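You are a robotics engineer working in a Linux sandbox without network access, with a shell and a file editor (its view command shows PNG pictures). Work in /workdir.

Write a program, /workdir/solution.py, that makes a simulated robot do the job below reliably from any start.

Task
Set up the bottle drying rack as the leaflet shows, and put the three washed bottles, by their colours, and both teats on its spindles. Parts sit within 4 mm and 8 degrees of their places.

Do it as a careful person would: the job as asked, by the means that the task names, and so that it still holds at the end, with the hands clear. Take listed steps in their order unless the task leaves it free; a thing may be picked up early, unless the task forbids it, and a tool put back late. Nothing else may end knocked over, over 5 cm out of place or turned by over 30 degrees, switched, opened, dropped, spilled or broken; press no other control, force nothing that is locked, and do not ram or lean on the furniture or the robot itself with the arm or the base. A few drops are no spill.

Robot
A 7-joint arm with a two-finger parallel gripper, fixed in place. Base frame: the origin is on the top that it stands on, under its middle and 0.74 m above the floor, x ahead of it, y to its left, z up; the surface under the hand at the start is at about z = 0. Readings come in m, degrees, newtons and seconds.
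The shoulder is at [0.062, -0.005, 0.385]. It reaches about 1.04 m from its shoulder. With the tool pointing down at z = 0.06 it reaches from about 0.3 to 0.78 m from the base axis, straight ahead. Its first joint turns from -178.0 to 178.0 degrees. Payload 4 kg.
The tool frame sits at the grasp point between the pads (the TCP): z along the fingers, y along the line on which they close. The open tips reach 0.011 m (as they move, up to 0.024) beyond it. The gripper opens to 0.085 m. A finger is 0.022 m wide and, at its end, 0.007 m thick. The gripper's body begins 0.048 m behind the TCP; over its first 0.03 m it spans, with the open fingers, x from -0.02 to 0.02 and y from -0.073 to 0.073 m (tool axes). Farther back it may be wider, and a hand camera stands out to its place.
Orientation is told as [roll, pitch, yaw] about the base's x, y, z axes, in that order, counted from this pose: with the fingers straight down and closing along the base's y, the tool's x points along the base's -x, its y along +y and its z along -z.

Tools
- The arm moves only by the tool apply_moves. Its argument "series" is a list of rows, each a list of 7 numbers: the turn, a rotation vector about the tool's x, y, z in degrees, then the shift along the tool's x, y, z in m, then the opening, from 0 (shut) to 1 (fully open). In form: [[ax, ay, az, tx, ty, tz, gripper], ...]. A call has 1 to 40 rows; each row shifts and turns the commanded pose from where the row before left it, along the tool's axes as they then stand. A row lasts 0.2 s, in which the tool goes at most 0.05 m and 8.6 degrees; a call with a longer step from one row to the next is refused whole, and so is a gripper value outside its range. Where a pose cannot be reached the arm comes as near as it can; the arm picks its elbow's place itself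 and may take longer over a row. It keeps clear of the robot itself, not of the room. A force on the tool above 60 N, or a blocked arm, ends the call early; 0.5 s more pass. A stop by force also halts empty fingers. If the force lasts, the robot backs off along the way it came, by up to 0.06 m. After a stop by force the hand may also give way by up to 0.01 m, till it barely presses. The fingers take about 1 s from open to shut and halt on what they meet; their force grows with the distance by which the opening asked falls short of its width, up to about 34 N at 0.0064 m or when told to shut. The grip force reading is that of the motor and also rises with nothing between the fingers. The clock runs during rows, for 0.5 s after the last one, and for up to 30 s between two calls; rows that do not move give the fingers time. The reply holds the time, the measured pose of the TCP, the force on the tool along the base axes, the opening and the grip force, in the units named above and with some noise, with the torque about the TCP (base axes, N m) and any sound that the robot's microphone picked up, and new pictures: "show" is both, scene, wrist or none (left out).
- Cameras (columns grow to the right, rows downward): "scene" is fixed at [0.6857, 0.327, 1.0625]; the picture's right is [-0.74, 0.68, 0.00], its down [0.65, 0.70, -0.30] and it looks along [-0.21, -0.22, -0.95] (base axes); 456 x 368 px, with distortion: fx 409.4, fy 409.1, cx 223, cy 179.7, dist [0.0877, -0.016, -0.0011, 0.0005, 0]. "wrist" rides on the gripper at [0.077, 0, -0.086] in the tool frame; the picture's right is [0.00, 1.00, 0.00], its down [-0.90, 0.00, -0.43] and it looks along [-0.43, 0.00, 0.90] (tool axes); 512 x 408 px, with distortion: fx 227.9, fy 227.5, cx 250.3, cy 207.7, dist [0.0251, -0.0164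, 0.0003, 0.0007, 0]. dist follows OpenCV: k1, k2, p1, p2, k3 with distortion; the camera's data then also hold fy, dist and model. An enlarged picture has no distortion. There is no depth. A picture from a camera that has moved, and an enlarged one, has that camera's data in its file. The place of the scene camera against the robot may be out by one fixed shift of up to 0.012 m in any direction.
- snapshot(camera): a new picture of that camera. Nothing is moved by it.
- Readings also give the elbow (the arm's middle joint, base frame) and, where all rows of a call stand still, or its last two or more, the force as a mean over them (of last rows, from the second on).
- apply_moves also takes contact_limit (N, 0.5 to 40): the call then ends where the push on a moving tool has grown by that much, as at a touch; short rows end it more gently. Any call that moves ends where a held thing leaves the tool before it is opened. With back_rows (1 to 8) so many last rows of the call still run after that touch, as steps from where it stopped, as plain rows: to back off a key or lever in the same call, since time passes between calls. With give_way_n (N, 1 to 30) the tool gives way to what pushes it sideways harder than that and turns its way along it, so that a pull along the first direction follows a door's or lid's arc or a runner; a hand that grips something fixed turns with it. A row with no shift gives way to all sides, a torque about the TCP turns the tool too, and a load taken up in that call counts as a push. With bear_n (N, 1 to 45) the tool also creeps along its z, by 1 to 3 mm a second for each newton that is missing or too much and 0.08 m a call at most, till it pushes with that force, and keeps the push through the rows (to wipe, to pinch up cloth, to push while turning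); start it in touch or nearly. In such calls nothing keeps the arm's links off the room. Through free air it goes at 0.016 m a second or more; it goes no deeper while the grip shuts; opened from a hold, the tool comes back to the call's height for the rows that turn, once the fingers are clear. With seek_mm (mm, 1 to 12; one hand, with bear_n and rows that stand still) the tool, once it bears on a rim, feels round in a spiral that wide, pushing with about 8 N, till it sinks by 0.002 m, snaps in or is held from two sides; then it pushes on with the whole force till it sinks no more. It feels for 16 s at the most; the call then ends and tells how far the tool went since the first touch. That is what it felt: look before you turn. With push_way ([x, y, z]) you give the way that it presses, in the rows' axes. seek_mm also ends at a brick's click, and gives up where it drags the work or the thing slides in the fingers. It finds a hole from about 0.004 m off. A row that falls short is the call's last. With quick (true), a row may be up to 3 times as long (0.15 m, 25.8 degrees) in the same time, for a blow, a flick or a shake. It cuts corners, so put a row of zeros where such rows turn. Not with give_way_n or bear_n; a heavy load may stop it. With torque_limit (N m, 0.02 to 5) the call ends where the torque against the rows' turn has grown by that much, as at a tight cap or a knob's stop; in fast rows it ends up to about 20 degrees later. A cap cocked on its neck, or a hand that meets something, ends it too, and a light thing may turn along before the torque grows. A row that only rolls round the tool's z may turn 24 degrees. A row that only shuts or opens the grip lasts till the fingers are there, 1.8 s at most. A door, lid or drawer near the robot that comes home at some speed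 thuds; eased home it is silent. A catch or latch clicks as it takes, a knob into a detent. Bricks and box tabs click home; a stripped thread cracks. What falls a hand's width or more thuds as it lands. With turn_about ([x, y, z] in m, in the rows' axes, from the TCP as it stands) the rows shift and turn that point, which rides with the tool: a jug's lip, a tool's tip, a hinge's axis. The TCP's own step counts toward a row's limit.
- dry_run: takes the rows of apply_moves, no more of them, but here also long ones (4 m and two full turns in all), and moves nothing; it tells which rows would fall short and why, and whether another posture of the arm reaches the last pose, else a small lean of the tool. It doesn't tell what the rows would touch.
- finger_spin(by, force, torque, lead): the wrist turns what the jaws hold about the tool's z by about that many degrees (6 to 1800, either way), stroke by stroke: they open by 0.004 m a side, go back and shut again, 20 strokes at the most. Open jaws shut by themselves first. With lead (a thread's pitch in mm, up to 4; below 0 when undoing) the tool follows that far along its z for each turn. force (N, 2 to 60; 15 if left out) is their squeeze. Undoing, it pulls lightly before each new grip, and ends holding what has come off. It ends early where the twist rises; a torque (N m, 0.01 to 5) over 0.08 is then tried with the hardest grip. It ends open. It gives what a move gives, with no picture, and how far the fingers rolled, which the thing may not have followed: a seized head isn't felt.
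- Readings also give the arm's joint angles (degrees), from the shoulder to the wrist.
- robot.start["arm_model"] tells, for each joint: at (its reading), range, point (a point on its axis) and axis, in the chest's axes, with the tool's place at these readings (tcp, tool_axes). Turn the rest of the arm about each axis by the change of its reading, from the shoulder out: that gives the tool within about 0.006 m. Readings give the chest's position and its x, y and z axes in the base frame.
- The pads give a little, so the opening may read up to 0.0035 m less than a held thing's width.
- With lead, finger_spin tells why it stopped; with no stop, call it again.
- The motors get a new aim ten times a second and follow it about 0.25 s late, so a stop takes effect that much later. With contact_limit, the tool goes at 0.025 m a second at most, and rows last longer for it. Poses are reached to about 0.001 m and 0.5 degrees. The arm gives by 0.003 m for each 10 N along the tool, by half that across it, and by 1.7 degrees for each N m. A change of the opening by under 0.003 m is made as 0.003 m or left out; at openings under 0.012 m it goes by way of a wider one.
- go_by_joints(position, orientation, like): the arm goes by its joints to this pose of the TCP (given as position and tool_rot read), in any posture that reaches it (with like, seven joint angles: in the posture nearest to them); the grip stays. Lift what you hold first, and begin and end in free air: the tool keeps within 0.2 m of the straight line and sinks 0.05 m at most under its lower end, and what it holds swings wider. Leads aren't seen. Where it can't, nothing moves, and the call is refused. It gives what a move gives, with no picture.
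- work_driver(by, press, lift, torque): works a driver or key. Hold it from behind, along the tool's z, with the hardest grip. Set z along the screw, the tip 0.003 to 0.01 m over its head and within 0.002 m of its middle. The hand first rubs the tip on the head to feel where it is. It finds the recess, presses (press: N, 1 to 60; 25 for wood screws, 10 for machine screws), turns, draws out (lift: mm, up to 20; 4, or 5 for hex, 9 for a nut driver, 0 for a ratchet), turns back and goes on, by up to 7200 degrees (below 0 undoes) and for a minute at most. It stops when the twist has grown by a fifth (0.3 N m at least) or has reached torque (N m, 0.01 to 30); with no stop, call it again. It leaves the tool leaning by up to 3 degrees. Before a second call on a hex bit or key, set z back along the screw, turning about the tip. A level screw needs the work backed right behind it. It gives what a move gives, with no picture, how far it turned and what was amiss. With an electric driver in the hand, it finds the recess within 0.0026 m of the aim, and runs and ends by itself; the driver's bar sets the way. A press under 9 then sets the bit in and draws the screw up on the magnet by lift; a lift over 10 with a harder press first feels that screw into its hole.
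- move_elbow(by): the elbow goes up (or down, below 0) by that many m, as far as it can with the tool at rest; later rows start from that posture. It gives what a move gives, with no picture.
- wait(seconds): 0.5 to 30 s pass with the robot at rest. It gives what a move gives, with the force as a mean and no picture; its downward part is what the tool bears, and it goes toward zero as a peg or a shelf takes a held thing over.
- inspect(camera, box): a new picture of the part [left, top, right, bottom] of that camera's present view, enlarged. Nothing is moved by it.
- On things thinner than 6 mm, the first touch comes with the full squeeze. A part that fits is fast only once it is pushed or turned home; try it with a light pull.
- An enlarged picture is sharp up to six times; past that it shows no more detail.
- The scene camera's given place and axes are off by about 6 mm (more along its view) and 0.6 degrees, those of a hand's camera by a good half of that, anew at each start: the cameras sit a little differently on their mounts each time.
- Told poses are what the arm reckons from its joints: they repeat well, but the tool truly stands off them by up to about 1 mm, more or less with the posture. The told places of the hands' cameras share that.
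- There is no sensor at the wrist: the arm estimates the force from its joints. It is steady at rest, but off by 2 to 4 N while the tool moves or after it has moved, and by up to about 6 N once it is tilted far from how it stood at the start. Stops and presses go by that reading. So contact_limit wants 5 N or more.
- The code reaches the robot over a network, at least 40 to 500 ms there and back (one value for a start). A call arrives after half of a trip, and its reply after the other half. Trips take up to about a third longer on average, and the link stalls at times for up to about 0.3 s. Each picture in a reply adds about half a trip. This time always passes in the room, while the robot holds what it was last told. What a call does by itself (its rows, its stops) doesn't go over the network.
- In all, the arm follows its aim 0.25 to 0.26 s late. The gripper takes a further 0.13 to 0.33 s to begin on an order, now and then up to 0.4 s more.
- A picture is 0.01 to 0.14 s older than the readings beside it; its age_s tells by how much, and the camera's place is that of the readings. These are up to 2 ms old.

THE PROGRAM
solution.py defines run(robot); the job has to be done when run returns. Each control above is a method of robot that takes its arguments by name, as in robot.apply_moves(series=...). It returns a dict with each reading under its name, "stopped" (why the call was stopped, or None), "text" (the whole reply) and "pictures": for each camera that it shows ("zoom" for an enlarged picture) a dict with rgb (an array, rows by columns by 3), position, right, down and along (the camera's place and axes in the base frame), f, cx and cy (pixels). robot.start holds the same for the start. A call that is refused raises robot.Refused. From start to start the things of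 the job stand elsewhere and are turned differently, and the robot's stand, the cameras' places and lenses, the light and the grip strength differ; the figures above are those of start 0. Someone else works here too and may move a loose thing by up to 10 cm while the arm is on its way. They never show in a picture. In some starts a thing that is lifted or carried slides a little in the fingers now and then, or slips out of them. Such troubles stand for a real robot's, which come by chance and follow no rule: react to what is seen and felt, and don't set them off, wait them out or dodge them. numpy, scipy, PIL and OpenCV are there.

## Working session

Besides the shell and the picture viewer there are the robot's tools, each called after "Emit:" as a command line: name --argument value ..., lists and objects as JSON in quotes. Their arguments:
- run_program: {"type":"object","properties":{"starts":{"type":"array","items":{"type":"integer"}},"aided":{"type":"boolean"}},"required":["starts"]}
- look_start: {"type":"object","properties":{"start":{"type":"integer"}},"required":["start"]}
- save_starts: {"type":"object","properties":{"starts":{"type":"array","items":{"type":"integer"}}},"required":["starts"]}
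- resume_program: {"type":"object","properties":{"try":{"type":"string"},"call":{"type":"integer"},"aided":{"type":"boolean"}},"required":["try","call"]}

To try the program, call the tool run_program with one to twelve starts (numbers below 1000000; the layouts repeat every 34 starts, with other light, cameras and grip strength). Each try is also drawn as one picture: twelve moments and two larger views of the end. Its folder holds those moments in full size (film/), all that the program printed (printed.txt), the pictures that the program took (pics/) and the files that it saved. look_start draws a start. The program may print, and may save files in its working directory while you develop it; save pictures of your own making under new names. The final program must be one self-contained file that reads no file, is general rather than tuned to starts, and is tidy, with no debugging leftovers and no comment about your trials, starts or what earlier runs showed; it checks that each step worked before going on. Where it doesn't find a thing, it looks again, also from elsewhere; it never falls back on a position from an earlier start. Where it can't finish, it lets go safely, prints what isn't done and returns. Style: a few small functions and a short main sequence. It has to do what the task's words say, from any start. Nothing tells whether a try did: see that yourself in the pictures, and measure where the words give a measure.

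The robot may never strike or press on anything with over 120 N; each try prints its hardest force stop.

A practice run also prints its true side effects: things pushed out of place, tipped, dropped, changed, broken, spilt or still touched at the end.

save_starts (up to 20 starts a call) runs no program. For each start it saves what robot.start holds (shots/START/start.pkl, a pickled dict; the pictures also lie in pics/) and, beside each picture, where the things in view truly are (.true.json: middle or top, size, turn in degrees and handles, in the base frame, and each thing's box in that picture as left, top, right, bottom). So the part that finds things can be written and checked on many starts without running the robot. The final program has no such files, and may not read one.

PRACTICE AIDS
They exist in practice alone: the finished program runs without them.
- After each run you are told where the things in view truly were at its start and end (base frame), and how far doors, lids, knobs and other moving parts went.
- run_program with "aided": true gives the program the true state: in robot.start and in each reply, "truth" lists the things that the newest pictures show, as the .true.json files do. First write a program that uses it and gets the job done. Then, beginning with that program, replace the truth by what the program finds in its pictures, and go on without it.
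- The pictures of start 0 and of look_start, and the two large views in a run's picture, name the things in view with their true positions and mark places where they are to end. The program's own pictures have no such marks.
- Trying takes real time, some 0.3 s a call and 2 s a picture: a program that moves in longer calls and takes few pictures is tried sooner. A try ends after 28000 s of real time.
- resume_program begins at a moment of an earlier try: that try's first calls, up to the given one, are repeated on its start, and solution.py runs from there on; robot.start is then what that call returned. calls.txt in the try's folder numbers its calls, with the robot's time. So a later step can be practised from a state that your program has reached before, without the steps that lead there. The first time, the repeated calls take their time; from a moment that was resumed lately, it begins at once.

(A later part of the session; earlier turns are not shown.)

```bash
cd /workdir && ls -la . dev runs && cat dev/p1.py
```

```text
.:
total 48
drwxr-xr-x  8 agent agent 4096 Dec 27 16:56 .
drwxr-xr-x 22 root  root  4096 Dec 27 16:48 ..
drwxr-xr-x  2 agent agent 4096 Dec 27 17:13 dev
-rw-r--r--  1 agent agent  550 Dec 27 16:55 kin0.py
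drwxr-xr-x  2 agent agent 4096 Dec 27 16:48 pics
drwxr-xr-x  8 agent agent 4096 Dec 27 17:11 runs
-rw-r--r--  1 agent agent  711 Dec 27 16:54 sheet.py
drwxr-xr-x 36 agent agent 4096 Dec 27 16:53 shots
-rw-r--r--  1 agent agent 5011 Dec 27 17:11 solution.py
drwxr-xr-x  3 agent agent 4096 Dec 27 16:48 start0
drwxr-xr-x  2 agent agent 4096 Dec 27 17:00 v

dev:
total 76
drwxr-xr-x 2 agent agent 4096 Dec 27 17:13 .
drwxr-xr-x 8 agent agent 4096 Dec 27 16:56 ..
-rw-r--r-- 1 agent agent 2467 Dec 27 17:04 col.py
-rw-r--r-- 1 agent agent 1150 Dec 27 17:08 dbg.py
-rw-r--r-- 1 agent agent 3515 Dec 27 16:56 lib0.py
-rw-r--r-- 1 agent agent 1283 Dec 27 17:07 m2.py
-rw-r--r-- 1 agent agent 1580 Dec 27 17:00 meas.py
-rw-r--r-- 1 agent agent 4715 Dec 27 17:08 p1.py
-rw-r--r-- 1 agent agent 7467 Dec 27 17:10 p2.py
-rw-r--r-- 1 agent agent 1088 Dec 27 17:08 t1.py
-rw-r--r-- 1 agent agent  959 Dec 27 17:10 t2.py
-rw-r--r-- 1 agent agent 2205 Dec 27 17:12 t3.py
-rw-r--r-- 1 agent agent 2082 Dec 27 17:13 t4.py
-rw-r--r-- 1 agent agent  939 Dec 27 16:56 x1.py
-rw-r--r-- 1 agent agent 1222 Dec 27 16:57 x2.py
-rw-r--r-- 1 agent agent 1988 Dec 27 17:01 x3.py
-rw-r--r-- 1 agent agent 1496 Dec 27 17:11 x4.py

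runs:
total 32
drwxr-xr-x 8 agent agent 4096 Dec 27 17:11 .
drwxr-xr-x 8 agent agent 4096 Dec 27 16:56 ..
drwxr-xr-x 3 agent agent 4096 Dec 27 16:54 003_start4
drwxr-xr-x 4 agent agent 4096 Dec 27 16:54 004_start4
drwxr-xr-x 4 agent agent 4096 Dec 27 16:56 005_start4
drwxr-xr-x 4 agent agent 4096 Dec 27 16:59 006_start4
drwxr-xr-x 4 agent agent 4096 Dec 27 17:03 007_start4
drwxr-xr-x 4 agent agent 4096 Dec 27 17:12 008_start4
"""Set up the bottle drying rack as its leaflet shows.

Every part has a small model made of convex pieces. The outline of a model is matched to the
pictures to find a loose part, to see how it lies in the fingers and to check how it sits.
Poses are 4 x 4 matrices in the robot's base frame; lengths are in m and angles in degrees.
"""
from dataclasses import dataclass
from itertools import product

import cv2
import numpy as np
from numpy.linalg import inv, norm
from scipy.optimize import least_squares
from scipy.spatial.transform import Rotation

MM = 0.001
UP = np.array([0.0, 0.0, 1.0])


class Unfinished(Exception):
    """A step that could not be done."""


# ---------------------------------------------------------------- geometry

def pose(place=(0, 0, 0), turn=(0, 0, 0)):
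    """The pose with this place and this rotation vector."""
    matrix = np.eye(4)
    matrix[:3, :3] = Rotation.from_rotvec(turn, degrees=True).as_matrix()
    matrix[:3, 3] = place
    return matrix


def turn_of(matrix):
    return Rotation.from_matrix(matrix[:3, :3]).as_rotvec(degrees=True)


def placed(matrix, points):
    return np.asarray(points) @ matrix[:3, :3].T + matrix[:3, 3]


def unit(vectors):
    return vectors / np.maximum(norm(vectors, axis=-1, keepdims=True), 1e-12)


def wrap(angle):
    return (angle + 180) % 360 - 180


def heading(vector):
    return np.degrees(np.arctan2(vector[1], vector[0]))


def lean(matrix):
    """The angle between a part's axis and the vertical."""
    return np.degrees(np.arccos(np.clip(matrix[2, 2], -1, 1)))


def ramp(value, zero, one):
    return np.clip((value - zero) / (one - zero), 0, 1)


# ---------------------------------------------------------------- the parts (sizes in mm)

def lathe(*profile, at=(0, 0), flats=(0, 0)):
    """A round piece from (radius, height) pairs; flats stretch it into a rounded box."""
    angles = np.radians(np.arange(4.5, 360, 9))
    ring = np.c_[np.cos(angles), np.sin(angles)]
    return MM * np.vstack([np.c_[at + np.sign(ring) * flats + radius * ring, np.full(len(ring), height)]
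                           for radius, height in profile])


def block(x, y, z):
    return MM * np.array(list(product(x, y, z)), float)


@dataclass(eq=False)
class Kind:
    name: str
    colour: str
    pieces: list
    grip_at: tuple = (0, 0, 0)    # where the TCP goes
    width: float = 0              # between the fingers there
    squeeze: float = None         # by how much the fingers press in; None is the full grip
    entry: float = 0              # how far the part goes down over or into its seat
    round: bool = True

    def __post_init__(self):
        self.points = np.vstack(self.pieces)
        self.middle = (self.points.min(0) + self.points.max(0)) / 2
        self.radius = norm(self.points - self.middle, axis=1).max()


REAR_PEGS = [(-74, 27), (0, 27), (74, 27)]
FRONT_PEGS = [(-62, -33), (62, -33)]

BASE = Kind("drip base", "white", round=False, pieces=[
    lathe((4, 0), (7, 1), (8, 4), (8, 23.5), (7.5, 24.6), (6.5, 25), flats=(102, 57))])
TAB = Kind("tab", "orange", round=False, pieces=[block((-20, 20), (-85, -65), (0, 6))])
GRATE = Kind("grate", "green", grip_at=(0, -33 * MM, 36 * MM), width=14 * MM, entry=12 * MM, round=False, pieces=[
    *[block((-105, 105), y, (0, 8)) for y in ((-60, -52), (-41, -25), (19, 35), (52, 60))],
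    *[block((x - 2, x + 2), (-60, 60), (0, 8)) for x in np.linspace(-103, 103, 17)],
    *[lathe((5, 8), (5, 19), (4, 20), at=peg) for peg in REAR_PEGS + FRONT_PEGS],
    lathe((2, 8), (2, 34), (0.5, 36), at=(0, -33), flats=(14, 5))])
TALL = Kind("tall spindle", "white", grip_at=(0, 0, 84 * MM), width=12 * MM, entry=12 * MM, pieces=[
    lathe((23, 0), (24, 1), (24, 7), (23, 8)), lathe((16, 8), (16, 16), (6.5, 28)),
    lathe((6.5, 28), (5.5, 91), (4, 94))])
SHORT = Kind("short spindle", "purple", grip_at=(0, 0, 43 * MM), width=38 * MM, entry=12 * MM, pieces=[
    lathe((16, 0), (17, 1), (17, 8), (8.7, 12)), lathe((8.7, 12), (7.7, 32)),
    lathe((7.7, 32), (19, 36), (19, 40)), lathe((11.4, 40), (11.4, 46), (9.5, 48))])
TEAT = Kind("teat", "cream", grip_at=(0, 0, 27 * MM), width=34 * MM, squeeze=3 * MM, entry=8 * MM, pieces=[
    lathe((23, 0), (23, 3)), lathe((17.5, 3), (17.5, 11), (15.5, 18), (11, 24), (6, 28)),
    lathe((5.5, 28), (5.8, 37), (4, 41))])
PINK, BLUE, YELLOW = (
    Kind(f"{colour} bottle", colour, grip_at=(0, 0, 90 * MM), width=52 * MM, entry=86 * MM, pieces=[
        lathe((20, 0), (20, 16)), lathe((20, 16), (26, 30), (26, 106), (24, 108))])
    for colour in ("pink", "blue", "yellow"))
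LEAFLET = Kind("leaflet", "white", round=False, pieces=[
    MM * np.array([(x, y, z) for x in (-210, 210) for y, z in ((0, 0), (140, 265))])])
```

```bash
cd /workdir && cat dev/p2.py && cat dev/dbg.py && cat dev/lib0.py
```

```text
# ---------------------------------------------------------------- seeing

# A tint is the pair log(R/G), log(B/G). A colour has a hue in that plane, and the strengths at which
# it begins and at which it is plain; a pale colour has a tint.
HUES = {"green": (-127, 0.05, 0.5), "yellow": (-80, 0.07, 0.35), "orange": (-50, 0.1, 0.4),
        "pink": (22, 0.03, 0.2), "purple": (60, 0.05, 0.35), "blue": (132, 0.14, 0.28)}
PALE = {"white": (0, 0), "cream": (0.02, -0.06)}
TABLE_TINT = np.array([-0.105, 0.085])


def tint_of(rgb):
    logs = np.log(cv2.GaussianBlur(rgb, (0, 0), 0.7) + 6)
    return logs[..., [0, 2]] - logs[..., 1:2]


def colour_cast(picture):
    """The tint that white things have in this camera: it pairs with that of the pale blue table."""
    tint = tint_of(cv2.blur(picture["rgb"].astype("f4"), (3, 3)))[picture["rgb"].min(2) > 60]
    step, span = 0.005, 0.4
    counts = np.histogram2d(*tint.T, bins=round(2 * span / step), range=[(-span, span)] * 2)[0]
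    counts = cv2.GaussianBlur(counts, (0, 0), 2.5)
    pairs = counts * np.roll(counts, -np.round(TABLE_TINT / step).astype(int), (0, 1))
    return (np.array(np.unravel_index(pairs.argmax(), pairs.shape)) + 0.5) * step - span


def camera_pose(picture):
    matrix = pose(picture["position"])
    matrix[:3, :3] = Rotation.from_matrix(np.c_[picture["right"], picture["down"], picture["along"]]).as_matrix()
    return matrix


class View:
    """A picture without distortion, its camera's pose, and the pieces known to block the sight."""

    def __init__(self, picture, camera, cast, blockers=()):
        self.camera, self.eye, self.f, self.blockers = camera, camera[:3, 3], picture["f"], list(blockers)
        self.lens = np.array([[self.f, 0, picture["cx"]], [0, picture.get("fy", self.f), picture["cy"]], [0, 0, 1]])
        self.rgb = picture["rgb"].astype("f4")
        if "dist" in picture:
            self.rgb = cv2.undistort(self.rgb, self.lens, np.array(picture["dist"], float))
        self.tint = tint_of(self.rgb) - np.float32(cast)
        self.bright = cv2.GaussianBlur(self.rgb.max(2), (0, 0), 0.6)
        self.bright /= max(np.percentile(self.bright, 98), 1)
        self.maps = {}

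    def likeness(self, colour):
        """How much each pixel looks like this colour, from 0 to 1."""
        if colour not in self.maps:
            if colour in PALE:
                like = ramp(norm(self.tint - PALE[colour], axis=2), 0.11, 0.05) * ramp(self.bright, 0.3, 0.85)
            else:
                hue, begins, plain = HUES[colour]
                like = ramp(abs(wrap(heading(self.tint.T).T - hue)), 28, 16)
                like *= ramp(norm(self.tint, axis=2) * self.bright, begins, plain)
            self.maps[colour] = like.astype("f4")
        return self.maps[colour]

    def pixels(self, points):
        rays = (points - self.eye) @ (self.lens @ self.camera[:3, :3].T).T
        return rays[..., :2] / np.maximum(rays[..., 2:], 1e-3)

    def holds(self, points):
        pixels = self.pixels(points)
        return ((pixels > 3) & (pixels < np.array(self.rgb.shape[1::-1]) - 4)).all(-1)

    def sample(self, image, points):
        """The image's values at a two-dimensional array of points."""
        return cv2.remap(image, self.pixels(points).astype("f4"), None, cv2.INTER_LINEAR)


def rim_of(piece, eye):
    """The edges that bound a convex piece as seen from the eye, with their outward normals."""
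    rays = unit(piece - eye)
    ahead = unit(rays.mean(0))
    side = unit(np.cross(ahead, (0.6, 0.8, 0.1)))
    flat = np.c_[rays @ side, rays @ np.cross(ahead, side)] / np.maximum(rays @ ahead, 0.02)[:, None]
    first = cv2.convexHull((1e3 * flat).astype("f4"), returnPoints=False).ravel()
    second = np.roll(first, -1)
    normals = np.cross(rays[second], rays[first])
    return piece[first], piece[second], unit(normals), norm(normals, axis=1)


def outline(kind, where, view, blockers=()):
    """Points on the part's outline, their outward normals, and which of them the view can show."""
    rims = [rim_of(placed(where, piece), view.eye) for piece in kind.pieces]
    starts, ends, normals, spans = (np.concatenate(column) for column in zip(*rims))
    ends_at = np.cumsum(spans)
    marks = np.linspace(0, ends_at[-1], 300 if len(rims) < 9 else 2000, endpoint=False)
    edge = np.searchsorted(ends_at, marks, side="right")
    share = (ends_at[edge] - marks) / spans[edge]
    points, normals = ends[edge] + share[:, None] * (starts[edge] - ends[edge]), normals[edge]
    rays = points + 0.2 * MM * normals - view.eye

    def clear_of(rims):
        return np.all([np.ones(len(rays), bool)] + [(rays @ rim[2].T).max(1) > 0 for rim in rims], axis=0)

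    outer = clear_of(rims)
    shown = clear_of([rim_of(piece, view.eye) for piece in [*view.blockers, *blockers]]) & view.holds(points)
    return points[outer], normals[outer], shown[outer]


def edge_offsets(view, colour, points, normals, reach):
    """How far along each normal the colour ends in the picture, and how clearly."""
    pixel = np.median(norm(points - view.eye, axis=1)) / view.f
    count = int(np.ceil(reach / pixel)) + 3
    steps = np.arange(-count, count + 1)
    lines = points[:, None] + pixel * steps[:, None] * normals[:, None]
    like, rgb = view.sample(view.likeness(colour), lines), view.sample(view.rgb, lines)
    fall = np.maximum(like[:, :-6] + like[:, 1:-5] - like[:, 5:-1] - like[:, 6:], 0) / 2
    slope = norm(rgb[:, 4:-2] - rgb[:, 2:-4], axis=2)
    best = (fall * slope * (1 - 0.5 * (steps[3:-3] / count) ** 2)).argmax(1)
    rows = np.arange(len(points))
    near = np.clip(best[:, None] + (-1, 0, 1), 0, slope.shape[1] - 1)
    weights = slope[rows[:, None], near] ** 2 + 1e-6
    return pixel * ((near * weights).sum(1) / weights.sum(1) + steps[3]), ramp(fall[rows, best], 0.08, 0.25)


def fit(kind, guess, view, slack, frame=None, reach=5 * MM, blockers=()):
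    """Match the part's outline to the view; return its pose and the share of the outline that is there.

    slack: how far the guess may be off along and about the axes of frame (by default the base
    frame's axes at the part).
    """
    frame = pose(guess[:3, 3]) if frame is None else frame
    pixel = norm(placed(guess, kind.middle) - view.eye) / view.f
    prior = np.diag(1 / np.r_[slack[:3], np.radians(slack[3:])] ** 2)
    change, where = np.zeros(6), guess
    for attempt in range(9):
        width = max(reach * 0.65 ** attempt, 2.5 * pixel, 0.8 * MM)
        points, normals, shown = outline(kind, where, view, blockers)
        if shown.sum() < 25:
            return guess, 0.0
        points, normals = points[shown], normals[shown]
        offsets, clear = edge_offsets(view, kind.colour, points, normals, width)
        along = normals @ frame[:3, :3]
        slopes = np.c_[along, np.cross(placed(inv(frame), points), along)]
        step = np.zeros(6)
        for scale in (1, 0.5, 0.25):
            weights = clear / (1 + ((offsets - slopes @ step) / (scale * width)) ** 2) ** 2
            weighted = slopes.T * weights * 60 / (len(points) * (0.2 * width) ** 2)
            step = np.linalg.solve(weighted @ slopes + prior, weighted @ offsets - prior @ change)
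        change += step
        where = frame @ pose(change[:3], np.degrees(change[3:])) @ inv(frame) @ guess
    there = clear * (abs(offsets - slopes @ step) < max(1.2 * pixel, 0.7 * MM))
    return where, there.sum() / max(len(points), (0.4 if kind.round else 0.1) * len(shown))

import pickle,json,sys,time,os
os.environ['OMP_NUM_THREADS']='1';os.environ['OPENBLAS_NUM_THREADS']='1'
for _f in ('p1','p2','p3','p4'):
    if os.path.exists(f'/workdir/dev/{_f}.py'): exec(compile(open(f'/workdir/dev/{_f}.py').read(),_f,'exec'))
np.set_printoptions(precision=4,suppress=True,linewidth=200)
def draw(view,items,blockers=(),scale=1):
    im=np.clip(view.rgb[...,::-1]*1.2,0,255).astype('u1').copy()
    if scale!=1: im=cv2.resize(im,None,fx=scale,fy=scale,interpolation=cv2.INTER_CUBIC)
    for kind,where in items:
        P,N,sh=outline(kind,where,view,blockers)
        for q,s in zip((view.pixels(P)+.5)*scale-.5,sh):
            x,y=np.round(q).astype(int)
            if 0<=x<im.shape[1] and 0<=y<im.shape[0]: im[y:y+1+(scale>1.5),x:x+1+(scale>1.5)]=(0,0,255) if s else (255,128,0)
    return im
def tiles(ims,cols,out='/workdir/v/s.png',size=None):
    size=size or ims[0].shape[1::-1]; ims=[cv2.resize(m if m.ndim==3 else cv2.cvtColor(m,8),size,interpolation=cv2.INTER_AREA) for m in ims]
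    while len(ims)%cols: ims.append(ims[0]*0)
    cv2.imwrite(out,np.vstack([np.hstack(ims[r:r+cols]) for r in range(0,len(ims),cols)]))
import cv2, numpy as np, pickle
from scipy.spatial.transform import Rotation as Ro
np.set_printoptions(precision=4,suppress=True,linewidth=200)
R0=np.diag([-1.,1,-1])
def rz(a): return Ro.from_euler('z',a,degrees=True).as_matrix()
def unit(v): return np.asarray(v,float)/np.linalg.norm(v)
def tool(az,tilt=0):
    """tool x points along azimuth az; tilt swings fingers toward az"""
    return rz(az)@Ro.from_euler('y',-tilt,degrees=True).as_matrix()@rz(180)@R0
def eul(R): return Ro.from_matrix(R@R0).as_euler('xyz',degrees=True)
class Arm:
    def __init__(s,robot):
        s.r=robot; s.g=1.0; s.note(robot.start); s.log=[]
    def note(s,r):
        s.last=r; s.p=np.array(r['position']); s.R=Ro.from_euler('xyz',r['tool_rot'],degrees=True).as_matrix()@R0
        if r.get('stopped'): print('STOP',r['stopped'])
        return r
    def rows(s,p,R,step=0.04,turn=8):
        rv=Ro.from_matrix(s.R.T@R).as_rotvec(); d=np.asarray(p)-s.p
        n=int(max(1,np.ceil(np.linalg.norm(d)/step),np.ceil(np.degrees(np.linalg.norm(rv))/turn)))
        out=[];Rc=s.R
        for i in range(n):
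            out.append([*np.degrees(rv/n),*(Rc.T@d/n),s.g]); Rc=Rc@Ro.from_rotvec(rv/n).as_matrix()
        return [[float(x) for x in r] for r in out]
    def go(s,p,R=None,step=0.04,**k):
        R=s.R if R is None else R
        rows=s.rows(p,R,step)
        for i in range(0,len(rows),40):
            r=s.note(s.r.apply_moves(series=rows[i:i+40],**k))
            if r['stopped']: break
        print('go t=%.1f'%r['time'],s.p,'err mm',np.round((s.p-p)*1e3,1),'deg',np.round(np.degrees(Ro.from_matrix(s.R@R.T).as_rotvec()),2),r['joint angles'],r['contact_force'],r['grip_width'])
        return r
    def grip(s,g):
        s.g=g; r=s.note(s.r.apply_moves(series=[[0,0,0,0,0,0,g]])); print('grip',r['time'],r['grip_width'],r['gripper_force'],r['contact_force']); return r
    def joints(s,p,R,like=None):
        k={} if like is None else dict(like=like)
        r=s.note(s.r.go_by_joints(position=[float(x) for x in p],orientation=[float(x) for x in eul(R)],**k)); print('joints',r['time'],s.p,r['joint angles']); return r
    def keep(s,r,key,tag):
        p=r['pictures'][key]; s.log.append(dict(tag=tag,pic=p,p=s.p.copy(),R=s.R.copy(),truth=r.get('truth'),w=s.last['grip_width'])); return p
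    def snap(s,cam,tag=''):
        return s.keep(s.r.snapshot(camera=cam),cam,tag)
    def zoom(s,cam,base,pt,half,tag=''):
        if cam=='wrist':
            w=s.r.start['pictures']['wrist']; Rs=Ro.from_euler('xyz',s.r.start['tool_rot'],degrees=True).as_matrix()@R0
            M=s.R@Rs.T; base=dict(w,position=s.p+M@(w['position']-s.r.start['position']),right=M@w['right'],down=M@w['down'],along=M@w['along'])
        else: base=s.r.start['pictures']['scene']
        d=np.asarray(pt)-base['position']; z=d@base['along']
        u=base['cx']+base['f']*(d@base['right'])/z; v=base['cy']+base['f']*(d@base['down'])/z; h=base['f']*half/z
        H,W=base['rgb'].shape[:2]
        box=[max(0,u-h*W/H),max(0,v-h),min(W,u+h*W/H),min(H,v+h)]
        return s.keep(s.r.inspect(camera=cam,box=[int(round(x)) for x in box]),'zoom',tag)
    def save(s): pickle.dump(s.log,open('log.pkl','wb'))
def things(robot):
    t=robot.start['truth']; t=t['things'] if isinstance(t,dict) else t
    d={}
    for x in t: d.setdefault(x['name'],[]).append(x)
    return d
def view(pt,az,dist,tilt=0):
    R=tool(az,tilt); cam=np.array([.077,0,-.086]); al=np.array([-.43,0,.903])
    return np.asarray(pt)-R@(cam+al*dist)+R@np.array([-.03,0,0])*0,R
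```

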